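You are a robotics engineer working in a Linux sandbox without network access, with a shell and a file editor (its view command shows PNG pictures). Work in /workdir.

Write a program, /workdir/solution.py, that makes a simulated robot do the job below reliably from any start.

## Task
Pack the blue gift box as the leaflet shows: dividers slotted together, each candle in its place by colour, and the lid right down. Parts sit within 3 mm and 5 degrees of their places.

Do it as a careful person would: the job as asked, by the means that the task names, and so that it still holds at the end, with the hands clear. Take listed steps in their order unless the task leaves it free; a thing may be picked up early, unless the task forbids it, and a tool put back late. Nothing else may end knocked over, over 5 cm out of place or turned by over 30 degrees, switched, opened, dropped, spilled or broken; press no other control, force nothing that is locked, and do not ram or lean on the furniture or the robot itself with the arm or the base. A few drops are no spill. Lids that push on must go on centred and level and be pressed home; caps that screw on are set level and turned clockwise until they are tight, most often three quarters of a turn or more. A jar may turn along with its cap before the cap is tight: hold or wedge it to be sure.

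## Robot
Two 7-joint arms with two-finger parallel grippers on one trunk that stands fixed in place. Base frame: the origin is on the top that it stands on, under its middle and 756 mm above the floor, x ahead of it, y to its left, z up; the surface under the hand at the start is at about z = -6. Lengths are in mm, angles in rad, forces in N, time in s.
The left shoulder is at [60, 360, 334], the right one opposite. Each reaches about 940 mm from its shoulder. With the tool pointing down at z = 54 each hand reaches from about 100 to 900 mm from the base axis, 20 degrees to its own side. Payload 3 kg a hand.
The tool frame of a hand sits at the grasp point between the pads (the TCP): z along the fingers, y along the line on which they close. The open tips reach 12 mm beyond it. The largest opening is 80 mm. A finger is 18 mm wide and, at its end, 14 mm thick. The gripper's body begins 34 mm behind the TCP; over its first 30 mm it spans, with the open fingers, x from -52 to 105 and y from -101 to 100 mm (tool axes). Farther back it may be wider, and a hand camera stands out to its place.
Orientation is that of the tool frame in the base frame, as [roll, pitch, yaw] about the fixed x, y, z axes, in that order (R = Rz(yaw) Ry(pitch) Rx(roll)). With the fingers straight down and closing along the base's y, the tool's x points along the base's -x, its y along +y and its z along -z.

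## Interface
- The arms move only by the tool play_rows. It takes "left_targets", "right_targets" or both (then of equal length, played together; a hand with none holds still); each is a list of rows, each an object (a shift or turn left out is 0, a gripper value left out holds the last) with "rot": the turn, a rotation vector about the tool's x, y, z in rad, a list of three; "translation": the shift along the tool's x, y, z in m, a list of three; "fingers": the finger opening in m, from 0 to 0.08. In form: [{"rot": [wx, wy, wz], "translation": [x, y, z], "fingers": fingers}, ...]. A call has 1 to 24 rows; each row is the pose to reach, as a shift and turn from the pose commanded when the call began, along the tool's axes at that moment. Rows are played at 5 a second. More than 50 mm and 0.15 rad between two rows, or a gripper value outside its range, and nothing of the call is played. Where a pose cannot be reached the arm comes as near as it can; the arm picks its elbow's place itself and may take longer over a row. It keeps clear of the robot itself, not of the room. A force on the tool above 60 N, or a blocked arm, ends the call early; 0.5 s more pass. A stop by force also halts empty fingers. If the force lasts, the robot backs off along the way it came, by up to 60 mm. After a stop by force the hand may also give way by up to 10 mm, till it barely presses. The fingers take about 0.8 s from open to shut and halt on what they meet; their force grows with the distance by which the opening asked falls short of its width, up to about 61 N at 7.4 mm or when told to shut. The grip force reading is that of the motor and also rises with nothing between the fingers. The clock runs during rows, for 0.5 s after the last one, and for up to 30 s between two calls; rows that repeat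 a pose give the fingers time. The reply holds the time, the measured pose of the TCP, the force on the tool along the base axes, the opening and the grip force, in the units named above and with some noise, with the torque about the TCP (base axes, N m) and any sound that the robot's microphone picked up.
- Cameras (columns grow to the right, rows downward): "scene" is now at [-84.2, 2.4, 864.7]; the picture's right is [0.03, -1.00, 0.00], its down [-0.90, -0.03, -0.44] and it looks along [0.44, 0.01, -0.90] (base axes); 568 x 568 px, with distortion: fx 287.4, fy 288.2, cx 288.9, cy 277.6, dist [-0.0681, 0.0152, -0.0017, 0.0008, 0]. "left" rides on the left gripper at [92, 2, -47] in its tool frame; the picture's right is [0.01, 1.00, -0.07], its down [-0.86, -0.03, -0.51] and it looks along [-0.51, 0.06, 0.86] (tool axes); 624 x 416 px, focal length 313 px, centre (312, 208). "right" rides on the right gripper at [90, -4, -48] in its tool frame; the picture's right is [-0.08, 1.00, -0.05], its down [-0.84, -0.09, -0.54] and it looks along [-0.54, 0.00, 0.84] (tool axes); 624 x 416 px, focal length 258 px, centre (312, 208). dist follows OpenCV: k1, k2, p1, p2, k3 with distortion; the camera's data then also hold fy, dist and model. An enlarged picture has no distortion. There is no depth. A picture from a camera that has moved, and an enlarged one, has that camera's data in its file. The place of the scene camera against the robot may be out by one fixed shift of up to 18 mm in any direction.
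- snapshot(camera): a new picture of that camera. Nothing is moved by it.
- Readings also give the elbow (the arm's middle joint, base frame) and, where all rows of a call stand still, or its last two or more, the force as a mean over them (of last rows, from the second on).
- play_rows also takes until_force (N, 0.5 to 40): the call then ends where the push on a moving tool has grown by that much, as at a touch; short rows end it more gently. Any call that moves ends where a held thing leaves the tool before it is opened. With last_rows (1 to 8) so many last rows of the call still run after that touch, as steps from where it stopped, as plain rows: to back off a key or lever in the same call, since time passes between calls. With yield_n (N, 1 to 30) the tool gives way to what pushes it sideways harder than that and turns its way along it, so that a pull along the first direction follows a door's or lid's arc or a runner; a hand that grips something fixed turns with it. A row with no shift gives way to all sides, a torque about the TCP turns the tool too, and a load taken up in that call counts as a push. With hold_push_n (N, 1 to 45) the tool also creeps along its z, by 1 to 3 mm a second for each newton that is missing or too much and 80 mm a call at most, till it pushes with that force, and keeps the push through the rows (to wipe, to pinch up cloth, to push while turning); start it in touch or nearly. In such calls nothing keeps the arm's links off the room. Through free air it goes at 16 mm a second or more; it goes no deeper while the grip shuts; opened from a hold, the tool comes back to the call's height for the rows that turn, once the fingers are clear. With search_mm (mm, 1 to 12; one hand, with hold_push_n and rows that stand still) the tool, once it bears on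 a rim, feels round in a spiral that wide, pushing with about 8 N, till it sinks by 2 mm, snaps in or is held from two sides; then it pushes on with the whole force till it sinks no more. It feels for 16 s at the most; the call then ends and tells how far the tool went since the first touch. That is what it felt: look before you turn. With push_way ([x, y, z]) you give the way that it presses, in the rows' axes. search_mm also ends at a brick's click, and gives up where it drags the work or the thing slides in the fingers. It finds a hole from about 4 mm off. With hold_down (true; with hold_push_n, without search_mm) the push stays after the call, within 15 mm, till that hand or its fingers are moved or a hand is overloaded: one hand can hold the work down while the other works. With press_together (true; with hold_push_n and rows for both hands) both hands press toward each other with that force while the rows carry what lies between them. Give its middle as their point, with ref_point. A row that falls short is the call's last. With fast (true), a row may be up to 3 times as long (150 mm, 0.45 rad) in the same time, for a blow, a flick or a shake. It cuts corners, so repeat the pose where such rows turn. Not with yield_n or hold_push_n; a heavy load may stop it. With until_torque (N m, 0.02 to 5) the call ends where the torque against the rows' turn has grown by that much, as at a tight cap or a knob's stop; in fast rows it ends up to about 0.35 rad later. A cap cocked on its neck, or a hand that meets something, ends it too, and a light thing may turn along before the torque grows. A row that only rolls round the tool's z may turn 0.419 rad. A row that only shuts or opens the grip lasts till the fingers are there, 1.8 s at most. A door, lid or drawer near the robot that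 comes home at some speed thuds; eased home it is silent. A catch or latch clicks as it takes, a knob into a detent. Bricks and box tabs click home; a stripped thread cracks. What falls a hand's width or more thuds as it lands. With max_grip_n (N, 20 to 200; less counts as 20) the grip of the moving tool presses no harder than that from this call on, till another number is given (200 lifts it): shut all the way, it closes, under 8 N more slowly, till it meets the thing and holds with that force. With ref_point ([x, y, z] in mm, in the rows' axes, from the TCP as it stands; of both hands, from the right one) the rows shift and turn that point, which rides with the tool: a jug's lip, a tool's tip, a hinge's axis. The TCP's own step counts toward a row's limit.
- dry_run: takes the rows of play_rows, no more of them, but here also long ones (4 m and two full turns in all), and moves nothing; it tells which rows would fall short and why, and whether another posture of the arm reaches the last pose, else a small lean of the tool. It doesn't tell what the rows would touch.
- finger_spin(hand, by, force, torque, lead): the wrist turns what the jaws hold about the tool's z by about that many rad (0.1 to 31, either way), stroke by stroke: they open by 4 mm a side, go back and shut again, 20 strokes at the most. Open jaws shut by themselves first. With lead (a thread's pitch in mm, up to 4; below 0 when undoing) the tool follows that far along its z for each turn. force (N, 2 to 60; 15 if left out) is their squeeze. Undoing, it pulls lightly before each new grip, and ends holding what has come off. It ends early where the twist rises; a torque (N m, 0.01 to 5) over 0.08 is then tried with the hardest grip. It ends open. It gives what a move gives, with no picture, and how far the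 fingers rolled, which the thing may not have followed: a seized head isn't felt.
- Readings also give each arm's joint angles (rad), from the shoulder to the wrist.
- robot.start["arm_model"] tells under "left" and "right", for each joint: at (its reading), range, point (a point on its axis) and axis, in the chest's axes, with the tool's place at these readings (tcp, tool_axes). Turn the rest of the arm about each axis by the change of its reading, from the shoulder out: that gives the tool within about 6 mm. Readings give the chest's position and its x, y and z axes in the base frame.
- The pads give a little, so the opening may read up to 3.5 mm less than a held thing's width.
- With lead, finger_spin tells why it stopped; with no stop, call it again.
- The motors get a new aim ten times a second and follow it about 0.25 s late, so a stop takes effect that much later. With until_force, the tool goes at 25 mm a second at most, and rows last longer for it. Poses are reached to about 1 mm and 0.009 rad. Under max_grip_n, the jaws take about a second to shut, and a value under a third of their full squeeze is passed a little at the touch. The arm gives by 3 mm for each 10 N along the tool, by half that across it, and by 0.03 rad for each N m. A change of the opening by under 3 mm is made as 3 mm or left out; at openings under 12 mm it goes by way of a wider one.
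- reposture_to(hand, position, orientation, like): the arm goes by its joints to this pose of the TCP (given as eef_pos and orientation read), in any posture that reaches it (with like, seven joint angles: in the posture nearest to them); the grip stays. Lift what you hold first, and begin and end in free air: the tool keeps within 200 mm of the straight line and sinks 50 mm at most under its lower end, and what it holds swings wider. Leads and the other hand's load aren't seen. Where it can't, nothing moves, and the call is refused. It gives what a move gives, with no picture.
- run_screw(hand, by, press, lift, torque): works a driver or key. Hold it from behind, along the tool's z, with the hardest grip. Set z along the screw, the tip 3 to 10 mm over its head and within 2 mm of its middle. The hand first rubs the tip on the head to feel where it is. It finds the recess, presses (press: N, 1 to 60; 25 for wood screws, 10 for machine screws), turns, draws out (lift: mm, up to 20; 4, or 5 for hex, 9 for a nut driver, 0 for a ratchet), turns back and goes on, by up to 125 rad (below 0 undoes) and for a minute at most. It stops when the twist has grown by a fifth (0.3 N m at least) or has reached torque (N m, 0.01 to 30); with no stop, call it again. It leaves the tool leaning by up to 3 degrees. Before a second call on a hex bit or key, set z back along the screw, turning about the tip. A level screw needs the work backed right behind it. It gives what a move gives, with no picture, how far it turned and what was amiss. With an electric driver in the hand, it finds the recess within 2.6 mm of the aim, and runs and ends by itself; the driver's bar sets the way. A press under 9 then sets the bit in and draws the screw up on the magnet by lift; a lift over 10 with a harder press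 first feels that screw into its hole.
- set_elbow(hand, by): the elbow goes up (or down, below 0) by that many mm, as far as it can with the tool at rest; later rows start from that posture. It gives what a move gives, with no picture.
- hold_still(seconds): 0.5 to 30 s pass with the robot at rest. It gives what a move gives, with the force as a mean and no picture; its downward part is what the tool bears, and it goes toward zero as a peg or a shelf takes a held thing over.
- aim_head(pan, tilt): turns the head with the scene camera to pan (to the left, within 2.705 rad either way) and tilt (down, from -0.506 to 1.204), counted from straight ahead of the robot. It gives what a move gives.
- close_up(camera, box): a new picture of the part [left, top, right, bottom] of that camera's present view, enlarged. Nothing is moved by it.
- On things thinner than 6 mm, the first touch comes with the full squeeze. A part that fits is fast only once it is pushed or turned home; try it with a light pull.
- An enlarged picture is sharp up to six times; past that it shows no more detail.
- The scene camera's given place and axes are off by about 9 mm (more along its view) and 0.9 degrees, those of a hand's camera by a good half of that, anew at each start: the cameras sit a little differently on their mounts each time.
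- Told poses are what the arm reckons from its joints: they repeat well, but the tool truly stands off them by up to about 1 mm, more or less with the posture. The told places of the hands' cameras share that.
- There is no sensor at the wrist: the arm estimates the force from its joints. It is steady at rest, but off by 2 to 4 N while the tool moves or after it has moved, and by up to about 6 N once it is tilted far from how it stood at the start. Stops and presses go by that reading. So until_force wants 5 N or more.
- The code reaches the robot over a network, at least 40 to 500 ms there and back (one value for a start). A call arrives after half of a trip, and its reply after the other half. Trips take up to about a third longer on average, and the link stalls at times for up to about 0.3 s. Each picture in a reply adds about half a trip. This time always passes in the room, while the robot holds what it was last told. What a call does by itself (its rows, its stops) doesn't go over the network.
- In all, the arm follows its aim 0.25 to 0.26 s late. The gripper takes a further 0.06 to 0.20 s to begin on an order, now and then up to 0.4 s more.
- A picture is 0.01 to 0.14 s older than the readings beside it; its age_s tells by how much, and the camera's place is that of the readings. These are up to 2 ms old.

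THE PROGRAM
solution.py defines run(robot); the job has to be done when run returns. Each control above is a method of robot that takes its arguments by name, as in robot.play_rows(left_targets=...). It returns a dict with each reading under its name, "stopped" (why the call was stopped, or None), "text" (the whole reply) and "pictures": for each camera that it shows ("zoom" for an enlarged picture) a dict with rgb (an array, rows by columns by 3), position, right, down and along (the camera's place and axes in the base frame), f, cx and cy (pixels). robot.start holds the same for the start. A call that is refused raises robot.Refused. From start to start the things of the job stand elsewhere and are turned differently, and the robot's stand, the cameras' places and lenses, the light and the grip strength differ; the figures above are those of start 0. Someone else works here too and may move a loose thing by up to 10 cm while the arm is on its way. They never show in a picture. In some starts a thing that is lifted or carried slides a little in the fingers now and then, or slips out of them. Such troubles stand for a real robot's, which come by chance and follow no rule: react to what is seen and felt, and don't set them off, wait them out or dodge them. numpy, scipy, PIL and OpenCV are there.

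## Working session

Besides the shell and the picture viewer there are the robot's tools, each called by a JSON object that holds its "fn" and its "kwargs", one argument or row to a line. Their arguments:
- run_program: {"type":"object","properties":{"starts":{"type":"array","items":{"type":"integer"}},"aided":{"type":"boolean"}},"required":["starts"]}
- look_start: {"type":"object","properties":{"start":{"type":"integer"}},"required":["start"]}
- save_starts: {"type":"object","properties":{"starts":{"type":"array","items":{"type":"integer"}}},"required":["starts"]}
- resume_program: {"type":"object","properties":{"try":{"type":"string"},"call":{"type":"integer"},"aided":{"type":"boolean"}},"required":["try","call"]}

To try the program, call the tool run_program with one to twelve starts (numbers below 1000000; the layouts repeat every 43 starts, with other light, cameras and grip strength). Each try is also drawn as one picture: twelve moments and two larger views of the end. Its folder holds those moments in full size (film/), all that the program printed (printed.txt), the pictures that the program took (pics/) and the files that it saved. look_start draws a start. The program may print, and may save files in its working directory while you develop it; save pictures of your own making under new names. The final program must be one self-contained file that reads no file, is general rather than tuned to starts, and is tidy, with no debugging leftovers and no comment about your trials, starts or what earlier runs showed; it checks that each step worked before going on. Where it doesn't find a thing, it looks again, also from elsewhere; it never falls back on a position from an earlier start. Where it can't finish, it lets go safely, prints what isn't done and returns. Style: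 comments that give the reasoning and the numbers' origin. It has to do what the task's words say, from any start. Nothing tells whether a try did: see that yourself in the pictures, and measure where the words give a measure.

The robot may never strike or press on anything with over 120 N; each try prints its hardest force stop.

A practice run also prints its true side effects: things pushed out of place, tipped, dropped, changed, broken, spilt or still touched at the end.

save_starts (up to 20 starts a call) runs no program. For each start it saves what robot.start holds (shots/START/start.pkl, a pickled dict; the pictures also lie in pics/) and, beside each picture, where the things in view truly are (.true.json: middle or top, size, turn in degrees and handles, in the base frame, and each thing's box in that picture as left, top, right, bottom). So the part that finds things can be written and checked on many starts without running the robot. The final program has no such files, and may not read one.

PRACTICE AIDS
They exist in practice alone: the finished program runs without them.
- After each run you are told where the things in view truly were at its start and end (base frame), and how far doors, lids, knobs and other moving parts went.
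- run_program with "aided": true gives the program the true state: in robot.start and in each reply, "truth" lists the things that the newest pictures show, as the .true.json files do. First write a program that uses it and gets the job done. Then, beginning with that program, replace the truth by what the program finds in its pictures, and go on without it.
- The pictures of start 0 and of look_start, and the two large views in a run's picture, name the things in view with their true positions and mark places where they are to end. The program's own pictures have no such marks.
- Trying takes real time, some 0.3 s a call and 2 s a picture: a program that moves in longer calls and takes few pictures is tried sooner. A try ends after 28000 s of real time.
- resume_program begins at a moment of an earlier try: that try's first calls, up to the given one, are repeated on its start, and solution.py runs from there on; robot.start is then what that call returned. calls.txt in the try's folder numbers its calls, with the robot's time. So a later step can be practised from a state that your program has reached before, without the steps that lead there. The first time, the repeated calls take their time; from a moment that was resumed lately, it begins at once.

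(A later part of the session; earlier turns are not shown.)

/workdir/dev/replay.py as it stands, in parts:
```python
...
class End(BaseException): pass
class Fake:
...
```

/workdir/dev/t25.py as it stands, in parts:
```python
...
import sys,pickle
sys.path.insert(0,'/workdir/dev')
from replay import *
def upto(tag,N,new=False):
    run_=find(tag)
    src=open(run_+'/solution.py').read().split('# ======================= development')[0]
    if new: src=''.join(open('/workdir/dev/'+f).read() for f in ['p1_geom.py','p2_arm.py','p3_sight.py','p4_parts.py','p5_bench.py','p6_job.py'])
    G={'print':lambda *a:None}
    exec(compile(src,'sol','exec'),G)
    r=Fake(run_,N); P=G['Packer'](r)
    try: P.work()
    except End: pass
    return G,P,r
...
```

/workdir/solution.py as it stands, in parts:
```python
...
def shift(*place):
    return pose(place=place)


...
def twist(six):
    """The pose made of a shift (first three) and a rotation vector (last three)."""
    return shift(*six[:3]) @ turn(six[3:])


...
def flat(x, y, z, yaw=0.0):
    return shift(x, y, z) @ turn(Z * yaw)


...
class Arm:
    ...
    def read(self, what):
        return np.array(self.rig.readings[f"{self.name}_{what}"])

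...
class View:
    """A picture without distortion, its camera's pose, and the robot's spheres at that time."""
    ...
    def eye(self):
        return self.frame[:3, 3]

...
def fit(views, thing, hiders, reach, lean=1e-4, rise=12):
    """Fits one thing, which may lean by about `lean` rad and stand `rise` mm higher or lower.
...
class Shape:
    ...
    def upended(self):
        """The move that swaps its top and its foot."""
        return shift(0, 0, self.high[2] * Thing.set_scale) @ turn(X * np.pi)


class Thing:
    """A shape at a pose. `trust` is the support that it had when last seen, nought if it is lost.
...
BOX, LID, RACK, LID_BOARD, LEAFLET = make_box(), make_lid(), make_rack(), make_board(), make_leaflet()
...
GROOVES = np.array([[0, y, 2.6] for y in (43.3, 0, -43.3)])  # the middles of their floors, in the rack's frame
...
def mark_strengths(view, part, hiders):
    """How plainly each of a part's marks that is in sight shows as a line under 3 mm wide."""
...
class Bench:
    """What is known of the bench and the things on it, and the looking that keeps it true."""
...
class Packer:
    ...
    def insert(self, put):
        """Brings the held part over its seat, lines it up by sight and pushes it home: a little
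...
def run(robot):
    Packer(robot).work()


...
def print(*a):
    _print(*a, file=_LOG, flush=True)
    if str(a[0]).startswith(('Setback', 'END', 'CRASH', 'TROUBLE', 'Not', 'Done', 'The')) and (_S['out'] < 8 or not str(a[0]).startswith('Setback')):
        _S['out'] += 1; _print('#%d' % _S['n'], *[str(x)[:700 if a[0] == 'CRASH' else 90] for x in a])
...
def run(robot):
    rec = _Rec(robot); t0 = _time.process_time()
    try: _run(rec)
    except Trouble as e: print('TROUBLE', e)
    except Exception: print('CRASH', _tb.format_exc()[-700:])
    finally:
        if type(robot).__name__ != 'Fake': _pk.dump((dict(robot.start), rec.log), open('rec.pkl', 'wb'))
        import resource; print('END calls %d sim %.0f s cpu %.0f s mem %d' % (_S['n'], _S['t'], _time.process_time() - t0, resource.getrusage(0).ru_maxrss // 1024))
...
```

{"fn": "run_program", "kwargs": {
  "starts": [53,55,57,58,60,62,63,65,67,68,70,94],
  "aided": true
}}

```text
start 53: the program ran to its end; ended at 116 s after 55 calls; force stops 0; side effects: none; picture: runs/038_start53/film.png
truly, at the start (base frame, mm): gift box middle [298.0, 51.0, 15.0], turned 179.0 degrees; long divider middle [254.0, 306.0, 27.0], turned 87.0 degrees; short divider middle [296.0, 303.0, 27.0], turned 87.0 degrees; short divider middle [339.0, 301.0, 27.0], turned 87.0 degrees; cream votive middle [286.0, 183.0, 36.0], turned 147.0 degrees; purple votive middle [237.0, -138.0, 37.0], turned -84.0 degrees; yellow votive middle [388.0, 202.0, 36.0], turned 68.0 degrees; yellow votive middle [188.0, -337.0, 37.0], turned -42.0 degrees; purple votive middle [351.0, 407.0, 36.0], turned 47.0 degrees; cream votive middle [160.0, -148.0, 26.0], turned 131.0 degrees; gift box lid middle [356.0,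 -281.0, 41.0], turned 97.0 degrees; yellow t-shirt middle [592.0, 83.0, 44.0], its own corners (two of the hem, then the upper outer ends) [[494.0, 125.0, 0.0], [525.0, 107.0, 0.0], [494.0, 44.0, 29.0], [496.0, 57.0, 2.0]], the middle of its top edge [650.0, 61.0, 77.0], 12% lying open; divider board middle [334.0, 301.0, 9.0], turned -93.0 degrees; gift box leaflet middle [588.0, -319.0, 131.0], turned -90.0 degrees
truly, at the end (base frame, mm): gift box middle [298.0, 51.0, 15.0], turned 179.0 degrees; long divider middle [254.0, 306.0, 27.0], turned 87.0 degrees; short divider middle [296.0, 303.0, 27.0], turned 87.0 degrees; short divider middle [339.0, 301.0, 27.0], turned 87.0 degrees; cream votive middle [286.0, 183.0, 36.0], turned 147.0 degrees; purple votive middle [237.0, -138.0, 37.0], turned -84.0 degrees; yellow votive middle [388.0, 202.0, 36.0], turned 68.0 degrees; yellow votive middle [188.0, -337.0, 37.0], turned -42.0 degrees; purple votive middle [351.0, 407.0, 36.0], turned 47.0 degrees; cream votive middle [160.0, -148.0, 26.0], turned 131.0 degrees; gift box lid middle [356.0, -281.0, 41.0], turned 97.0 degrees; divider board middle [334.0, 301.0, 9.0], turned -93.0 degrees; yellow t-shirt middle [592.0, 83.0, 44.0], its own corners (two of the hem, then the upper outer ends) [[494.0, 125.0, 0.0], [525.0, 107.0, 0.0], [494.0, 44.0, 29.0], [496.0, 57.0, 2.0]], the middle of its top edge [650.0, 61.0, 77.0], 12% lying open; gift box leaflet middle [588.0, -319.0, 131.0], turned -90.0 degrees; lid board middle [327.0, -245.0, 4.0], turned -92.0 degrees
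The rack 3 [1.51 1.19 1.06] [0.56 0.49 0.46] [[0.4, 0.0], [0.0, 0.05], [0.0, 0.03]] [(255.0, True), (297.0, True), (339.0, True)]

start 55: the program ran to its end; ended at 94 s after 56 calls; force stops 0; side effects: none; picture: runs/038_start55/film.png
truly, at the start (base frame, mm): gift box middle [294.0, 83.0, 12.0], turned -154.0 degrees; long divider middle [235.0, 410.0, 24.0], turned 97.0 degrees; short divider middle [279.0, 415.0, 24.0], turned 97.0 degrees; short divider middle [324.0, 421.0, 24.0], turned 97.0 degrees; purple votive middle [192.0, -230.0, 23.0], turned 107.0 degrees; cream votive middle [417.0, 386.0, 34.0], turned 117.0 degrees; yellow votive middle [273.0, -229.0, 34.0], turned 22.0 degrees; yellow votive middle [259.0, 519.0, 34.0], turned -16.0 degrees; cream votive middle [245.0, -364.0, 14.0], turned -176.0 degrees; purple votive middle [382.0, 277.0, 23.0], turned -163.0 degrees; gift box lid middle [399.0, -203.0, 38.0], turned 173.0 degrees; gift box leaflet middle [631.0, -174.0, 127.0], turned -86.0 degrees; yellow t-shirt middle [613.0, 181.0, 40.0], its own corners (two of the hem, then the upper outer ends) [[514.0, 217.0, -4.0], [546.0, 201.0, -4.0], [519.0, 136.0, 25.0], [519.0, 150.0, -2.0]], the middle of its top edge [673.0, 163.0, 73.0], 12% lying open; lid board middle [362.0, -185.0, 0.0], turned -89.0 degrees
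truly, at the end (base frame, mm): gift box middle [294.0, 83.0, 12.0], turned -154.0 degrees; long divider middle [235.0, 410.0, 24.0], turned 97.0 degrees; short divider middle [279.0, 415.0, 24.0], turned 97.0 degrees; short divider middle [324.0, 421.0, 24.0], turned 97.0 degrees; purple votive middle [192.0, -230.0, 23.0], turned 107.0 degrees; cream votive middle [417.0, 386.0, 34.0], turned 117.0 degrees; yellow votive middle [273.0, -229.0, 34.0], turned 22.0 degrees; yellow votive middle [259.0, 519.0, 34.0], turned -16.0 degrees; cream votive middle [245.0, -364.0, 14.0], turned -176.0 degrees; purple votive middle [382.0, 277.0, 23.0], turned -163.0 degrees; gift box lid middle [399.0, -203.0, 38.0], turned 173.0 degrees; divider board middle [319.0, 420.0, 6.0], turned -83.0 degrees; yellow t-shirt middle [613.0, 181.0, 40.0], its own corners (two of the hem, then the upper outer ends) [[514.0, 217.0, -4.0], [546.0, 201.0, -4.0], [519.0, 136.0, 25.0], [519.0, 150.0, -2.0]], the middle of its top edge [673.0, 163.0, 73.0], 12% lying open
The rack 3 [1.43 1.79 1.34] [0.7  0.54 0.55] [[0.19, 0.0], [0.0, 0.02], [0.0, 0.04]] [(235.0, True), (324.0, True), (279.0, True)]

start 57: the program ran to its end; ended at 98 s after 56 calls; force stops 0; side effects: none; picture: runs/038_start57/film.png
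truly, at the start (base frame, mm): gift box middle [342.0, -14.0, 12.0], turned 29.0 degrees; long divider middle [290.0, 258.0, 24.0], turned 90.0 degrees; short divider middle [333.0, 257.0, 24.0], turned 90.0 degrees; short divider middle [376.0, 257.0, 24.0], turned 90.0 degrees; cream votive middle [371.0, 148.0, 33.0], turned 4.0 degrees; purple votive middle [200.0, -435.0, 23.0], turned 8.0 degrees; yellow votive middle [415.0, 254.0, 33.0], turned 64.0 degrees; yellow votive middle [213.0, -348.0, 27.0], turned -80.0 degrees; purple votive middle [476.0, 282.0, 33.0], turned -37.0 degrees; cream votive middle [257.0, -274.0, 34.0], turned 172.0 degrees; gift box lid middle [420.0, -283.0, 37.0], turned -179.0 degrees; yellow t-shirt middle [642.0, 3.0, 41.0], its own corners (two of the hem, then the upper outer ends) [[543.0, 41.0, -3.0], [574.0, 25.0, -3.0], [546.0, -40.0, 26.0], [547.0, -26.0, -1.0]], the middle of its top edge [701.0, -16.0, 74.0], 12% lying open; gift box leaflet middle [656.0, -395.0, 128.0], turned -86.0 degrees; divider board middle [371.0, 257.0, 6.0], turned -90.0 degrees; lid board middle [381.0, -338.0, 1.0], turned -82.0 degrees
truly, at the end (base frame, mm): gift box middle [342.0, -14.0, 12.0], turned 29.0 degrees; long divider middle [290.0, 258.0, 24.0], turned 90.0 degrees; short divider middle [333.0, 257.0, 24.0], turned 90.0 degrees; short divider middle [376.0, 257.0, 24.0], turned 90.0 degrees; cream votive middle [371.0, 148.0, 33.0], turned 4.0 degrees; purple votive middle [200.0, -435.0, 23.0], turned 8.0 degrees; yellow votive middle [415.0, 254.0, 33.0], turned 64.0 degrees; yellow votive middle [213.0, -348.0, 27.0], turned -80.0 degrees; purple votive middle [476.0, 282.0, 33.0], turned -37.0 degrees; cream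 votive middle [257.0, -274.0, 34.0], turned 172.0 degrees; gift box lid middle [420.0, -283.0, 37.0], turned -179.0 degrees; divider board middle [371.0, 257.0, 6.0], turned -90.0 degrees; yellow t-shirt middle [642.0, 3.0, 41.0], its own corners (two of the hem, then the upper outer ends) [[543.0, 41.0, -3.0], [574.0, 25.0, -3.0], [546.0, -40.0, 26.0], [547.0, -26.0, -1.0]], the middle of its top edge [701.0, -16.0, 74.0], 12% lying open; lid board middle [381.0, -338.0, 1.0], turned -82.0 degrees; gift box leaflet middle [656.0, -395.0, 128.0], turned -86.0 degrees
The rack 3 [1.79 1.29 1.21] [0.68 0.6  0.52] [[0.34, 0.0], [0.0, 0.02], [0.0, 0.01]] [(290.0, True), (333.0, True), (376.0, True)]

start 58: the program ran to its end; ended at 107 s after 55 calls; force stops 0; side effects: none; picture: runs/038_start58/film.png
truly, at the start (base frame, mm): gift box middle [384.0, 10.0, 10.0], turned 75.0 degrees; long divider middle [296.0, 309.0, 21.0], turned 84.0 degrees; short divider middle [338.0, 305.0, 21.0], turned 84.0 degrees; short divider middle [379.0, 301.0, 21.0], turned 84.0 degrees; cream votive middle [279.0, -322.0, 30.0], turned 81.0 degrees; purple votive middle [440.0, 386.0, 30.0], turned 32.0 degrees; yellow votive middle [476.0, 317.0, 30.0], turned 162.0 degrees; yellow votive middle [247.0, -198.0, 30.0], turned 80.0 degrees; purple votive middle [502.0, 399.0, 30.0], turned 89.0 degrees; cream votive middle [208.0, -358.0, 30.0], turned -66.0 degrees; gift box lid middle [399.0, -344.0, 34.0], turned -95.0 degrees; gift box leaflet middle [606.0, -366.0, 126.0], turned -91.0 degrees; yellow t-shirt middle [613.0, 47.0, 39.0], its own corners (two of the hem, then the upper outer ends) [[515.0, 89.0, -5.0], [546.0, 71.0, -5.0],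 [515.0, 7.0, 24.0], [517.0, 21.0, -3.0]], the middle of its top edge [671.0, 25.0, 72.0], 12% lying open; divider board middle [375.0, 302.0, 4.0], turned -96.0 degrees; lid board middle [334.0, -298.0, -2.0], turned -89.0 degrees
truly, at the end (base frame, mm): gift box middle [384.0, 10.0, 10.0], turned 75.0 degrees; long divider middle [296.0, 309.0, 21.0], turned 84.0 degrees; short divider middle [338.0, 305.0, 21.0], turned 84.0 degrees; short divider middle [379.0, 301.0, 21.0], turned 84.0 degrees; cream votive middle [279.0, -322.0, 30.0], turned 81.0 degrees; purple votive middle [440.0, 386.0, 30.0], turned 32.0 degrees; yellow votive middle [476.0, 317.0, 30.0], turned 162.0 degrees; yellow votive middle [247.0, -198.0, 30.0], turned 80.0 degrees; purple votive middle [502.0, 399.0, 30.0], turned 89.0 degrees; cream votive middle [208.0, -358.0, 30.0], turned -66.0 degrees; gift box lid middle [399.0, -344.0, 34.0], turned -95.0 degrees; divider board middle [375.0, 302.0, 4.0], turned -96.0 degrees; yellow t-shirt middle [613.0, 47.0, 39.0], its own corners (two of the hem, then the upper outer ends) [[515.0, 89.0, -5.0], [546.0, 71.0, -5.0], [515.0, 7.0, 24.0], [517.0, 21.0, -3.0]], the middle of its top edge [671.0, 25.0, 72.0], 12% lying open; lid board middle [334.0, -298.0, -2.0], turned -89.0 degrees; gift box leaflet middle [606.0, -366.0, 126.0], turned -91.0 degrees
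The rack 3 [1.36 1.03 1.  ] [0.51 0.33 0.52] [[0.23, 0.0], [0.0, 0.0], [0.0, 0.0]] [(295.0, True), (336.0, True), (378.0, True)]

start 60: the program ran to its end; ended at 111 s after 54 calls; force stops 0; side effects: none; picture: runs/038_start60/film.png
truly, at the start (base frame, mm): gift box middle [400.0, 61.0, 14.0], turned -67.0 degrees; long divider middle [297.0, 312.0, 26.0], turned 86.0 degrees; short divider middle [341.0, 309.0, 26.0], turned 86.0 degrees; short divider middle [385.0, 306.0, 26.0], turned 86.0 degrees; cream votive middle [323.0, 196.0, 35.0], turned 123.0 degrees; purple votive middle [225.0, -186.0, 36.0], turned -39.0 degrees; yellow votive middle [473.0, 297.0, 35.0], turned -151.0 degrees; yellow votive middle [274.0, -178.0, 36.0], turned -164.0 degrees; purple votive middle [468.0, 206.0, 35.0], turned -31.0 degrees; cream votive middle [209.0, -368.0, 36.0], turned -90.0 degrees; gift box lid middle [357.0, -296.0, 39.0], turned 163.0 degrees; yellow t-shirt middle [609.0, 39.0, 42.0], its own corners (two of the hem, then the upper outer ends) [[513.0, 85.0, -2.0], [544.0, 66.0, -2.0], [510.0, 4.0, 27.0], [512.0, 18.0, 0.0]], the middle of its top edge [666.0, 15.0, 75.0], 12% lying open; divider board middle [380.0, 306.0, 7.0], turned -94.0 degrees; gift box leaflet middle [595.0, -352.0, 129.0], turned -92.0 degrees; lid board middle [323.0, -292.0, 2.0], turned -95.0 degrees
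truly, at the end (base frame, mm): gift box middle [400.0, 61.0, 14.0], turned -67.0 degrees; long divider middle [297.0, 312.0, 26.0], turned 86.0 degrees; short divider middle [341.0, 309.0, 26.0], turned 86.0 degrees; short divider middle [385.0, 306.0, 26.0], turned 86.0 degrees; cream votive middle [323.0, 196.0, 35.0], turned 123.0 degrees; purple votive middle [225.0, -186.0, 36.0], turned -39.0 degrees; yellow votive middle [473.0, 297.0, 35.0], turned -151.0 degrees; yellow votive middle [274.0, -178.0, 36.0], turned -164.0 degrees; purple votive middle [468.0, 206.0, 35.0], turned -31.0 degrees; cream votive middle [209.0, -368.0, 36.0], turned -90.0 degrees; gift box lid middle [357.0, -296.0, 39.0], turned 163.0 degrees; divider board middle [380.0, 306.0, 7.0], turned -94.0 degrees; yellow t-shirt middle [609.0, 39.0, 42.0], its own corners (two of the hem, then the upper outer ends) [[513.0, 85.0, -2.0], [544.0, 66.0, -2.0], [510.0, 4.0, 27.0], [512.0, 18.0, 0.0]], the middle of its top edge [666.0, 15.0, 75.0], 12% lying open; lid board middle [323.0, -292.0, 2.0], turned -95.0 degrees; gift box leaflet middle [595.0, -352.0, 129.0], turned -92.0 degrees
The rack 3 [1.23 1.02 0.95] [0.47 0.32 0.43] [[0.22, 0.0], [0.0, 0.01], [0.0, 0.01]] [(297.0, True), (340.0, True), (384.0, True)]

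start 62: the program ran to its end; ended at 119 s after 56 calls; force stops 0; side effects: none; picture: runs/038_start62/film.png
truly, at the start (base frame, mm): gift box middle [326.0, -17.0, 12.0], turned -139.0 degrees; long divider middle [266.0, 264.0, 24.0], turned 93.0 degrees; short divider middle [308.0, 266.0, 24.0], turned 93.0 degrees; short divider middle [351.0, 268.0, 24.0], turned 93.0 degrees; purple votive middle [204.0, -293.0, 23.0], turned 35.0 degrees; cream votive middle [289.0, -355.0, 33.0], turned -163.0 degrees; yellow votive middle [353.0, 146.0, 33.0], turned 3.0 degrees; yellow votive middle [439.0, 180.0, 33.0], turned 86.0 degrees; cream votive middle [205.0, -168.0, 23.0], turned 139.0 degrees; purple votive middle [530.0, 333.0, 14.0], turned -94.0 degrees; gift box lid middle [464.0, -293.0, 37.0], turned 61.0 degrees; gift box leaflet middle [651.0, -336.0, 128.0], turned -86.0 degrees; yellow t-shirt middle [627.0, 65.0, 41.0], its own corners (two of the hem, then the upper outer ends) [[526.0, 100.0, -3.0], [559.0, 84.0, -3.0], [532.0, 19.0, 26.0], [533.0, 33.0, -1.0]], the middle of its top edge [686.0, 47.0, 74.0], 12% lying open; lid board middle [383.0, -293.0, 1.0], turned -86.0 degrees; divider board middle [346.0, 268.0, 6.0], turned -87.0 degrees
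truly, at the end (base frame, mm): gift box middle [326.0, -17.0, 12.0], turned -139.0 degrees; long divider middle [266.0, 264.0, 24.0], turned 93.0 degrees; short divider middle [308.0, 266.0, 24.0], turned 93.0 degrees; short divider middle [351.0, 268.0, 24.0], turned 93.0 degrees; purple votive middle [204.0, -293.0, 23.0], turned 35.0 degrees; cream votive middle [289.0, -355.0, 33.0], turned -163.0 degrees; yellow votive middle [353.0, 146.0, 33.0], turned 3.0 degrees; yellow votive middle [439.0, 180.0, 33.0], turned 86.0 degrees; cream votive middle [205.0, -168.0, 23.0], turned 139.0 degrees; purple votive middle [530.0, 333.0, 14.0], turned -94.0 degrees; gift box lid middle [464.0, -293.0, 37.0], turned 61.0 degrees; divider board middle [346.0, 268.0, 6.0], turned -87.0 degrees; yellow t-shirt middle [627.0, 65.0, 41.0], its own corners (two of the hem, then the upper outer ends) [[526.0, 100.0, -3.0], [559.0, 84.0, -3.0], [532.0, 19.0, 26.0], [533.0, 33.0, -1.0]], the middle of its top edge [686.0, 47.0, 74.0], 12% lying open; lid board middle [383.0, -293.0, 1.0], turned -86.0 degrees; gift box leaflet middle [651.0, -336.0, 128.0], turned -86.0 degrees
The rack 3 [1.1  1.26 1.06] [0.52 0.49 0.25] [[0.47, 0.0], [0.0, 0.03], [0.0, 0.1]] [(266.0, True), (351.0, True), (309.0, False)]

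start 63: the program ran to its end; ended at 118 s after 55 calls; force stops 0; side effects: none; picture: runs/038_start63/film.png
truly, at the start (base frame, mm): gift box middle [310.0, 103.0, 8.0], turned -98.0 degrees; long divider middle [250.0, 378.0, 19.0], turned 93.0 degrees; short divider middle [292.0, 380.0, 19.0], turned 93.0 degrees; short divider middle [334.0, 383.0, 19.0], turned 93.0 degrees; purple votive middle [203.0, -254.0, 18.0], turned 26.0 degrees; cream votive middle [371.0, 504.0, 28.0], turned -25.0 degrees; yellow votive middle [403.0, 363.0, 28.0], turned -112.0 degrees; yellow votive middle [179.0, -122.0, 18.0], turned 93.0 degrees; cream votive middle [275.0, -162.0, 29.0], turned -73.0 degrees; purple votive middle [432.0, 272.0, 28.0], turned 146.0 degrees; gift box lid middle [399.0, -146.0, 32.0], turned 120.0 degrees; gift box leaflet middle [632.0, -237.0, 123.0], turned -87.0 degrees; yellow t-shirt middle [615.0, 164.0, 36.0], its own corners (two of the hem, then the upper outer ends) [[516.0, 201.0, -8.0], [548.0, 185.0, -8.0], [520.0, 120.0, 21.0], [521.0, 133.0, -5.0]], the middle of its top edge [675.0, 145.0, 69.0], 12% lying open; divider board middle [329.0, 382.0, 1.0], turned -87.0 degrees; lid board middle [377.0, -172.0, -4.0], turned -87.0 degrees
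truly, at the end (base frame, mm): gift box middle [310.0, 103.0, 8.0], turned -98.0 degrees; long divider middle [250.0, 378.0, 19.0], turned 93.0 degrees; short divider middle [292.0, 380.0, 19.0], turned 93.0 degrees; short divider middle [334.0, 383.0, 19.0], turned 93.0 degrees; purple votive middle [203.0, -254.0, 18.0], turned 26.0 degrees; cream votive middle [371.0, 504.0, 28.0], turned -25.0 degrees; yellow votive middle [403.0, 363.0, 28.0], turned -112.0 degrees; yellow votive middle [179.0, -122.0, 18.0], turned 93.0 degrees; cream votive middle [275.0, -162.0, 29.0], turned -73.0 degrees; purple votive middle [432.0, 272.0, 28.0], turned 146.0 degrees; gift box lid middle [399.0, -146.0, 32.0], turned 120.0 degrees; divider board middle [329.0, 382.0, 1.0], turned -87.0 degrees; yellow t-shirt middle [615.0, 164.0, 36.0], its own corners (two of the hem, then the upper outer ends) [[516.0, 201.0, -8.0], [548.0, 185.0, -8.0], [520.0, 120.0, 21.0], [521.0, 133.0, -5.0]], the middle of its top edge [675.0, 145.0, 69.0], 12% lying open
The rack 3 [1.34 1.76 1.3 ] [0.57 0.68 0.51] [[0.29, 0.0], [0.0, 0.05], [0.0, 0.04]] [(250.0, True), (333.0, True), (291.0, True)]

start 65: the program ran to its end; ended at 102 s after 61 calls; force stops 0; side effects: none; picture: runs/038_start65/film.png
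truly, at the start (base frame, mm): gift box middle [275.0, 56.0, 15.0], turned -100.0 degrees; long divider middle [220.0, 347.0, 27.0], turned 91.0 degrees; short divider middle [264.0, 348.0, 27.0], turned 91.0 degrees; short divider middle [308.0, 348.0, 27.0], turned 91.0 degrees; purple votive middle [154.0, -261.0, 17.0], turned 93.0 degrees; cream votive middle [220.0, -168.0, 37.0], turned -126.0 degrees; yellow votive middle [401.0, 471.0, 37.0], turned 78.0 degrees; yellow votive middle [379.0, 437.0, 37.0], turned -35.0 degrees; cream votive middle [246.0, -266.0, 37.0], turned 147.0 degrees; purple votive middle [345.0, 337.0, 37.0], turned -17.0 degrees; gift box lid middle [404.0, -266.0, 40.0], turned 162.0 degrees; gift box leaflet middle [614.0, -281.0, 130.0], turned -86.0 degrees; yellow t-shirt middle [588.0, 120.0, 43.0], its own corners (two of the hem, then the upper outer ends) [[488.0, 155.0, -1.0], [520.0, 139.0, -1.0], [494.0, 74.0, 28.0], [494.0, 87.0, 1.0]], the middle of its top edge [648.0, 102.0, 76.0], 12% lying open; lid board middle [350.0, -257.0, 3.0], turned -90.0 degrees; divider board middle [303.0, 348.0, 9.0], turned -89.0 degrees
truly, at the end (base frame, mm): gift box middle [275.0, 56.0, 15.0], turned -100.0 degrees; long divider middle [220.0, 347.0, 27.0], turned 91.0 degrees; short divider middle [264.0, 348.0, 27.0], turned 91.0 degrees; short divider middle [308.0, 348.0, 27.0], turned 91.0 degrees; purple votive middle [154.0, -261.0, 17.0], turned 93.0 degrees; cream votive middle [220.0, -168.0, 37.0], turned -126.0 degrees; yellow votive middle [401.0, 471.0, 37.0], turned 78.0 degrees; yellow votive middle [379.0, 437.0, 37.0], turned -35.0 degrees; cream votive middle [246.0, -266.0, 37.0], turned 147.0 degrees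; purple votive middle [345.0, 337.0, 37.0], turned -17.0 degrees; gift box lid middle [404.0, -266.0, 40.0], turned 162.0 degrees; divider board middle [303.0, 348.0, 9.0], turned -89.0 degrees; lid board middle [350.0, -257.0, 3.0], turned -90.0 degrees; yellow t-shirt middle [588.0, 120.0, 43.0], its own corners (two of the hem, then the upper outer ends) [[488.0, 155.0, -1.0], [520.0, 139.0, -1.0], [494.0, 74.0, 28.0], [494.0, 87.0, 1.0]], the middle of its top edge [648.0, 102.0, 76.0], 12% lying open; gift box leaflet middle [614.0, -281.0, 130.0], turned -86.0 degrees
The rack 3 [1.28 1.9  1.18] [0.76 0.48 0.66] [[0.24, 0.0], [0.0, 0.0], [0.0, 0.02]] [(220.0, True), (307.0, True), (263.0, True)]

start 67: the program ran to its end; ended at 112 s after 62 calls; force stops 0; side effects: none; picture: runs/038_start67/film.png
truly, at the start (base frame, mm): gift box middle [304.0, 34.0, 10.0], turned -175.0 degrees; long divider middle [243.0, 310.0, 22.0], turned 98.0 degrees; short divider middle [287.0, 316.0, 22.0], turned 98.0 degrees; short divider middle [330.0, 321.0, 22.0], turned 98.0 degrees; cream votive middle [382.0, 209.0, 31.0], turned 155.0 degrees; purple votive middle [393.0, 355.0, 31.0], turned -76.0 degrees; yellow votive middle [299.0, -255.0, 32.0], turned -163.0 degrees; yellow votive middle [226.0, -290.0, 21.0], turned 65.0 degrees; purple votive middle [419.0, 517.0, 12.0], turned 9.0 degrees; cream votive middle [217.0, -192.0, 21.0], turned -109.0 degrees; gift box lid middle [487.0, -263.0, 35.0], turned -78.0 degrees; gift box leaflet middle [670.0, -224.0, 125.0], turned -82.0 degrees; lid board middle [400.0, -245.0, -2.0], turned -84.0 degrees; yellow t-shirt middle [629.0, 129.0, 38.0], its own corners (two of the hem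, then the upper outer ends) [[527.0, 159.0, -6.0], [560.0, 145.0, -6.0], [536.0, 78.0, 23.0], [536.0, 92.0, -4.0]], the middle of its top edge [689.0, 114.0, 71.0], 12% lying open; divider board middle [325.0, 321.0, 3.0], turned -82.0 degrees
truly, at the end (base frame, mm): gift box middle [304.0, 34.0, 10.0], turned -175.0 degrees; long divider middle [243.0, 310.0, 22.0], turned 98.0 degrees; short divider middle [287.0, 316.0, 22.0], turned 98.0 degrees; short divider middle [330.0, 321.0, 22.0], turned 98.0 degrees; cream votive middle [382.0, 209.0, 31.0], turned 155.0 degrees; purple votive middle [393.0, 355.0, 31.0], turned -76.0 degrees; yellow votive middle [299.0, -255.0, 32.0], turned -163.0 degrees; yellow votive middle [226.0, -290.0, 21.0], turned 65.0 degrees; purple votive middle [419.0, 517.0, 12.0], turned 9.0 degrees; cream votive middle [217.0, -192.0, 21.0], turned -109.0 degrees; gift box lid middle [487.0, -263.0, 35.0], turned -78.0 degrees; divider board middle [325.0, 321.0, 3.0], turned -82.0 degrees; yellow t-shirt middle [629.0, 129.0, 38.0], its own corners (two of the hem, then the upper outer ends) [[527.0, 159.0, -6.0], [560.0, 145.0, -6.0], [536.0, 78.0, 23.0], [536.0, 92.0, -4.0]], the middle of its top edge [689.0, 114.0, 71.0], 12% lying open; lid board middle [400.0, -245.0, -2.0], turned -84.0 degrees
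The rack 3 [1.39 1.75 1.34] [0.54 0.51 0.71] [[0.31, 0.0], [0.0, 0.03], [0.0, 0.02]] [(243.0, True), (330.0, True), (287.0, True)]

start 68: the program ran to its end; ended at 93 s after 56 calls; force stops 0; side effects: none; picture: runs/038_start68/film.png
truly, at the start (base frame, mm): gift box middle [344.0, -52.0, 9.0], turned 45.0 degrees; long divider middle [277.0, 222.0, 20.0], turned 101.0 degrees; short divider middle [320.0, 230.0, 20.0], turned -79.0 degrees; short divider middle [363.0, 239.0, 20.0], turned 101.0 degrees; cream votive middle [459.0, 343.0, 30.0], turned -2.0 degrees; purple votive middle [413.0, 255.0, 30.0], turned -163.0 degrees; yellow votive middle [277.0, -424.0, 31.0], turned -9.0 degrees; yellow votive middle [279.0, -282.0, 31.0], turned -141.0 degrees; purple votive middle [353.0, 355.0, 30.0], turned 169.0 degrees; cream votive middle [211.0, -249.0, 20.0], turned 17.0 degrees; gift box lid middle [431.0, -361.0, 34.0], turned -112.0 degrees; gift box leaflet middle [659.0, -359.0, 124.0], turned -85.0 degrees; lid board middle [380.0, -333.0, -3.0], turned -88.0 degrees; divider board middle [358.0, 238.0, 2.0], turned -79.0 degrees; yellow t-shirt middle [639.0, 61.0, 37.0], its own corners (two of the hem, then the upper outer ends) [[539.0, 97.0, -7.0], [571.0, 81.0, -7.0], [544.0, 15.0, 22.0], [545.0, 29.0, -5.0]], the middle of its top edge [699.0, 43.0, 70.0], 12% lying open
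truly, at the end (base frame, mm): gift box middle [344.0, -52.0, 9.0], turned 45.0 degrees; long divider middle [277.0, 222.0, 20.0], turned 101.0 degrees; short divider middle [320.0, 230.0, 20.0], turned -79.0 degrees; short divider middle [363.0, 239.0, 20.0], turned 101.0 degrees; cream votive middle [459.0, 343.0, 30.0], turned -2.0 degrees; purple votive middle [413.0, 255.0, 30.0], turned -163.0 degrees; yellow votive middle [277.0, -424.0, 31.0], turned -9.0 degrees; yellow votive middle [279.0, -282.0, 31.0], turned -141.0 degrees; purple votive middle [353.0, 355.0, 30.0], turned 169.0 degrees; cream votive middle [211.0, -249.0, 20.0], turned 17.0 degrees; gift box lid middle [431.0, -361.0, 34.0], turned -112.0 degrees; divider board middle [358.0, 238.0, 2.0], turned -79.0 degrees; yellow t-shirt middle [639.0, 61.0, 37.0], its own corners (two of the hem, then the upper outer ends) [[539.0, 97.0, -7.0], [571.0, 81.0, -7.0], [544.0, 15.0, 22.0], [545.0, 29.0, -5.0]], the middle of its top edge [699.0, 43.0, 70.0], 12% lying open; lid board middle [380.0, -333.0, -3.0], turned -88.0 degrees; gift box leaflet middle [659.0, -359.0, 124.0], turned -85.0 degrees
The rack 3 [0.92 1.25 0.9 ] [0.4  0.48 0.38] [[0.4, 0.0], [0.0, 0.0], [0.0, -0.0]] [(278.0, True), (364.0, True), (321.0, True)]

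start 70: the program ran to its end; ended at 115 s after 54 calls; force stops 0; side effects: none; picture: runs/038_start70/film.png
truly, at the start (base frame, mm): gift box middle [366.0, 22.0, 14.0], turned 84.0 degrees; long divider middle [281.0, 318.0, 26.0], turned 82.0 degrees; short divider middle [325.0, 312.0, 26.0], turned 82.0 degrees; short divider middle [369.0, 305.0, 26.0], turned 82.0 degrees; purple votive middle [214.0, -197.0, 25.0], turned -149.0 degrees; cream votive middle [455.0, 211.0, 36.0], turned -23.0 degrees; yellow votive middle [437.0, 344.0, 36.0], turned -123.0 degrees; yellow votive middle [184.0, -339.0, 16.0], turned 87.0 degrees; cream votive middle [252.0, -273.0, 35.0], turned -107.0 degrees; purple votive middle [480.0, 480.0, 16.0], turned 174.0 degrees; gift box lid middle [440.0, -214.0, 39.0], turned -1.0 degrees; gift box leaflet middle [649.0, -324.0, 128.0], turned -88.0 degrees; yellow t-shirt middle [637.0, 77.0, 41.0], its own corners (two of the hem, then the upper outer ends) [[538.0, 116.0, -3.0], [569.0, 99.0, -3.0], [541.0, 34.0, 26.0], [542.0, 48.0, -1.0]], the middle of its top edge [696.0, 58.0, 74.0], 12% lying open; divider board middle [365.0, 306.0, 7.0], turned -98.0 degrees; lid board middle [382.0, -286.0, 1.0], turned -90.0 degrees
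truly, at the end (base frame, mm): gift box middle [366.0, 22.0, 14.0], turned 84.0 degrees; long divider middle [281.0, 318.0, 26.0], turned 82.0 degrees; short divider middle [325.0, 312.0, 26.0], turned 82.0 degrees; short divider middle [369.0, 305.0, 26.0], turned 82.0 degrees; purple votive middle [214.0, -197.0, 25.0], turned -149.0 degrees; cream votive middle [455.0, 211.0, 36.0], turned -23.0 degrees; yellow votive middle [437.0, 344.0, 36.0], turned -123.0 degrees; yellow votive middle [184.0, -339.0, 16.0], turned 87.0 degrees; cream votive middle [252.0, -273.0, 35.0], turned -107.0 degrees; purple votive middle [480.0, 480.0, 16.0], turned 174.0 degrees; gift box lid middle [440.0, -214.0, 39.0], turned -1.0 degrees; divider board middle [365.0, 306.0, 7.0], turned -98.0 degrees; yellow t-shirt middle [637.0, 77.0, 41.0], its own corners (two of the hem, then the upper outer ends) [[538.0, 116.0, -3.0], [569.0, 99.0, -3.0], [541.0, 34.0, 26.0], [542.0, 48.0, -1.0]], the middle of its top edge [696.0, 58.0, 74.0], 12% lying open; lid board middle [382.0, -286.0, 1.0], turned -90.0 degrees
The rack 3 [1.54 1.28 1.21] [0.49 0.4  0.65] [[0.44, 0.0], [0.0, 0.1], [0.0, 0.04]] [(281.0, True), (325.0, False), (369.0, True)]

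start 94: the program ran to its end; ended at 104 s after 61 calls; force stops 0; side effects: none; picture: runs/038_start94/film.png
truly, at the start (base frame, mm): gift box middle [283.0, 141.0, 17.0], turned 3.0 degrees; long divider middle [249.0, 442.0, 28.0], turned 89.0 degrees; short divider middle [291.0, 442.0, 28.0], turned 89.0 degrees; short divider middle [332.0, 441.0, 28.0], turned 89.0 degrees; cream votive middle [514.0, 455.0, 19.0], turned 85.0 degrees; purple votive middle [314.0, 542.0, 37.0], turned 156.0 degrees; yellow votive middle [169.0, -40.0, 38.0], turned -177.0 degrees; yellow votive middle [158.0, -104.0, 38.0], turned 2.0 degrees; purple votive middle [410.0, 545.0, 37.0], turned 79.0 degrees; cream votive middle [113.0, -225.0, 38.0], turned 130.0 degrees; gift box lid middle [315.0, -148.0, 41.0], turned -151.0 degrees; divider board middle [328.0, 441.0, 11.0], turned -91.0 degrees; yellow t-shirt middle [560.0, 174.0, 46.0], its own corners (two of the hem, then the upper outer ends) [[467.0, 224.0, 2.0], [496.0, 203.0, 1.0], [460.0, 143.0, 30.0], [463.0, 156.0, 4.0]], the middle of its top edge [617.0, 147.0, 79.0], 12% lying open; gift box leaflet middle [526.0, -232.0, 133.0], turned -96.0 degrees
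truly, at the end (base frame, mm): gift box middle [283.0, 141.0, 17.0], turned 3.0 degrees; long divider middle [249.0, 442.0, 28.0], turned 89.0 degrees; short divider middle [291.0, 442.0, 28.0], turned 89.0 degrees; short divider middle [332.0, 441.0, 28.0], turned 89.0 degrees; cream votive middle [514.0, 455.0, 19.0], turned 85.0 degrees; purple votive middle [314.0, 542.0, 37.0], turned 156.0 degrees; yellow votive middle [169.0, -40.0, 38.0], turned -177.0 degrees; yellow votive middle [158.0, -104.0, 38.0], turned 2.0 degrees; purple votive middle [410.0, 545.0, 37.0], turned 79.0 degrees; cream votive middle [113.0, -225.0, 38.0], turned 130.0 degrees; gift box lid middle [315.0, -148.0, 41.0], turned -151.0 degrees; divider board middle [328.0, 441.0, 11.0], turned -91.0 degrees; gift box leaflet middle [526.0, -232.0, 133.0], turned -96.0 degrees; yellow t-shirt middle [560.0, 174.0, 46.0], its own corners (two of the hem, then the upper outer ends) [[467.0, 224.0, 2.0], [496.0, 203.0, 1.0], [460.0, 143.0, 30.0], [463.0, 156.0, 4.0]], the middle of its top edge [617.0, 147.0, 79.0], 12% lying open; lid board middle [263.0, -169.0, 5.0], turned -101.0 degrees
The rack 3 [1.27 1.73 1.16] [0.52 0.66 0.55] [[0.37, 0.0], [0.0, 0.05], [0.0, 0.03]] [(249.0, True), (332.0, True), (291.0, True)]
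```

```bash
cd /workdir && cat dev/t25.py | head -40; cat > dev/t31.py <<'EOF'
import sys,pickle; sys.path.insert(0,'/workdir/dev')
from t25 import *
import glob
exec(compile(open('/workdir/solution.py').read().split('# ======================= development')[0],'sol','exec'))
for run_ in sorted(glob.glob('/workdir/runs/038_*'))[int(sys.argv[1])::2]:
    Thing.set_scale=1.0
    r=Fake(run_)
    def fr(self,views):
        pickle.dump(dict(views=[v.__dict__ for v in views],things=[(t.frame,t.trust) for t in self.things],scale=Thing.set_scale),open('/tmp/rack_%s.pkl'%run_.split('start')[1],'wb')); raise End()
    Bench.fill_rack=fr
    try: run(r)
    except End: pass
    except Exception as e: print(run_,repr(e)[:100])
EOF
export OMP_NUM_THREADS=1; (python3 dev/t31.py 0 2>&1 | tail -5) & (python3 dev/t31.py 1 2>&1 | tail -5); wait; ls /tmp/rack_*
```

```text
# replay to a call and leave the Packer in P: exec'd by others
import sys,pickle
sys.path.insert(0,'/workdir/dev')
from replay import *
def upto(tag,N,new=False):
    run_=find(tag)
    src=open(run_+'/solution.py').read().split('# ======================= development')[0]
    if new: src=''.join(open('/workdir/dev/'+f).read() for f in ['p1_geom.py','p2_arm.py','p3_sight.py','p4_parts.py','p5_bench.py','p6_job.py'])
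    G={'print':lambda *a:None}
    exec(compile(src,'sol','exec'),G)
    r=Fake(run_,N); P=G['Packer'](r)
    try: P.work()
    except End: pass
    return G,P,r
np.set_printoptions(precision=2,suppress=True,linewidth=220)
if __name__=='__main__':
    G,P,r=upto(sys.argv[1],int(sys.argv[2])); del G['print']; globals().update(G)
    for arm in P.arms:
        if arm.part:
            balls=carry_spheres(arm.tool,arm.load); c=carry(arm.tool@inv(arm.grip),arm.part.shape.corners)
            print(c)
            print('col',apart(balls,arm.column),apart(balls,arm.other.column),'pole',apart(balls,POLE),'other',apart(balls,arm.other.body()), 'own',apart(balls,arm.body()[:14]))
            print(arm.other.tool[:3,3], arm.chain.point[0])
    r=Fake(run_)
  File "/workdir/dev/replay.py", line 9, in __init__
    s.run=run; s.start,s.log=pickle.load(open(run+'/rec.pkl','rb')); s.i=0; s.upto=upto
                                         ~~~~^^^^^^^^^^^^^^^^^^^^^
FileNotFoundError: [Errno 2] No such file or directory: '/workdir/runs/038_start53/rec.pkl'
    r=Fake(run_)
  File "/workdir/dev/replay.py", line 9, in __init__
    s.run=run; s.start,s.log=pickle.load(open(run+'/rec.pkl','rb')); s.i=0; s.upto=upto
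                                         ~~~~^^^^^^^^^^^^^^^^^^^^^
FileNotFoundError: [Errno 2] No such file or directory: '/workdir/runs/038_start55/rec.pkl'ls: cannot access '/tmp/rack_*': No such file or directory
```

```bash
cd /workdir && ls runs/038_start53/pics | tail -8; cat runs/038_start53/pics/$(ls runs/038_start53/pics | grep json | tail -1) | tr -d ' \n' | cut -c1-400; echo; grep -E "calibrate|search" runs/038_start53/log.txt | tail -3 | cut -c1-260
```

```text
062_zoom.json
062_zoom.png
065_zoom.json
065_zoom.png
068_zoom.json
068_zoom.png
070_zoom.json
070_zoom.png
{"position":[468.9,374.2,163.4],"right":[0.3264,-0.9414,0.0854],"down":[-0.6034,-0.138,0.7854],"along":[-0.7276,-0.3078,-0.6131],"f":579.2,"cx":308.7,"cy":262.7,"age_s":0.013}

#23 t47 calibrate left -> [-3.  -2.5 -1.   0.2  0.3  0.3] scene [ 6.2  1.1 19.5  0.3  1.4  0.8] scale 0.9744 box [298.1  50.5  -2.   -0.    0.   -1.3]
#38 t82 calibrate right -> [ 3.  -2.5  5.3  0.   0.1  0.8] scene [ 7.3  0.7 19.3  0.3  1.3  0.5] scale 0.9745 box [298.3  50.7  -1.5  -0.    0.   -1. ]
#45 t93 search  -> box@[298.  51.  15.] 0.84; rack@[297. 303.  15.] 0.97; lid@[ 361. -285.   20.] 0.82; leaflet@[ 585. -318.  130.] 0.99; long divider@[ 0.  0. 15.] 0.00; short divider@[-0.  0. 15.] 0.00; short divider@[-0.  0. 15.] 0.00; purple candle@[351. 4
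```

```bash
cd /workdir && cat > dev/t31.py <<'EOF'
import sys,glob,json,re
from PIL import Image
exec(compile(open('/workdir/solution.py').read().split('# ======================= development')[0],'sol','exec'))
np.set_printoptions(precision=2,suppress=True,linewidth=220)
def load(d):
    log=open(d+'/log.txt').read(); cor={}
    for m in re.finditer(r'calibrate (\w+) -> \[([^\]]*)\].*?scale ([\d.]+)',log):
        cor[m[1]]=twist(np.array(m[2].split(),float)/[1,1,1,57.3,57.3,57.3]); Thing.set_scale=float(m[3])
    cams=re.findall(r"close_up.*?(left|right|scene)",open(d+'/calls.txt').read())[-3:]
    views=[]
    for f,c in zip(sorted(glob.glob(d+'/pics/*zoom.json'))[-3:],cams or ['left']*3):
        p=json.load(open(f)); p['rgb']=np.array(Image.open(f[:-4]+'png').convert('RGB')); views.append(View(p,cor[c],np.array([[0,0,-1e3,1.]])))
    mid=np.array(re.findall(r'rack@\[([^\]]*)\]',log)[-1].split(),float)
    best=None
    for yaw in np.arange(-.3,.4,.1):
        rack=Thing(RACK,flat(mid[0],mid[1],mid[2]-5.6,-np.pi/2+yaw)); rack.trust=fit(views,rack,[],8,rise=1) or 0
        if not best or rack.trust>best.trust: best=rack
    return views,best
if __name__=='__main__':
  for d in sorted(glob.glob('/workdir/runs/038_*')):
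    views,rack=load(d); out=[]; mk=[]; ms=[]
    for order in range(3):
        D=[Thing(s,rack.frame@shift(*g*rack.scale)) for s,g in zip((LONG,SHORT,SHORT),np.roll(GROOVES,-order,axis=0))]
        hid=lambda t:rack.solids+[s for o in D if o is not t for s in o.solids]
        F=[copy.copy(t) for t in D]
        out.append([fit(views,f,hid(t),3,0.03,1) or 0 for t,f in zip(D,F)])
        m=lambda f,t,M:np.mean([x for v in views for x in mark_strengths(v,Thing(f.shape,f.frame@M),hid(t))] or [0])
        mk.append([m(F[0],D[0],np.eye(4)),m(D[0],D[0],np.eye(4))])
        if not order: ms=[m(f,t,SHORT.upended()) for f,t in zip(F[1:],D[1:])]
    print(d[-2:],round(rack.trust,2),np.array(out[0]),np.sum(out,1),np.array(mk).T.ravel(),np.array(ms))
EOF
OMP_NUM_THREADS=1 python3 dev/t31.py
```

```text
53 0.7 [0.29 0.74 0.54] [1.57 1.54 2.24] [0.   0.   0.4  0.   0.   0.39] [0. 0.]
55 0.64 [0.36 0.71 0.59] [1.65 1.49 2.13] [0.   0.   0.2  0.   0.   0.19] [0.03 0.  ]
57 0.64 [0.34 0.79 0.46] [1.59 1.64 2.47] [ 0.    0.    0.35 -0.    0.    0.36] [0. 0.]
58 0.8 [0.45 0.78 0.51] [1.74 1.64 2.38] [0.   0.   0.23 0.   0.   0.23] [-0.  0.]
60 0.76 [0.49 0.73 0.56] [1.77 1.71 2.33] [0.01 0.   0.22 0.01 0.   0.22] [0. 0.]
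62 0.88 [0.34 0.83 0.68] [1.84 1.8  2.38] [-0.    0.01  0.51  0.    0.01  0.47] [0.01 0.  ]
63 0.79 [0.49 0.78 0.54] [1.81 1.67 2.34] [0.   0.   0.27 0.   0.   0.27] [0.03 0.  ]
65 0.64 [0.36 0.85 0.33] [1.54 1.33 2.17] [-0.03  0.    0.23 -0.02  0.    0.23] [0. 0.]
67 0.79 [0.45 0.89 0.42] [1.76 1.8  2.64] [0.   0.   0.3  0.   0.01 0.37] [0.   0.01]
68 0.48 [0.37 0.69 0.41] [1.48 1.5  2.13] [-0.    0.    0.39  0.    0.    0.4 ] [-0.  0.]
70 0.86 [0.38 0.9  0.67] [1.96 1.93 2.64] [0.   0.01 0.47 0.   0.   0.47] [0.01 0.01]
94 0.76 [0.48 0.77 0.53] [1.78 1.65 2.33] [0.01 0.01 0.39 0.01 0.01 0.37] [0.01 0.01]
```

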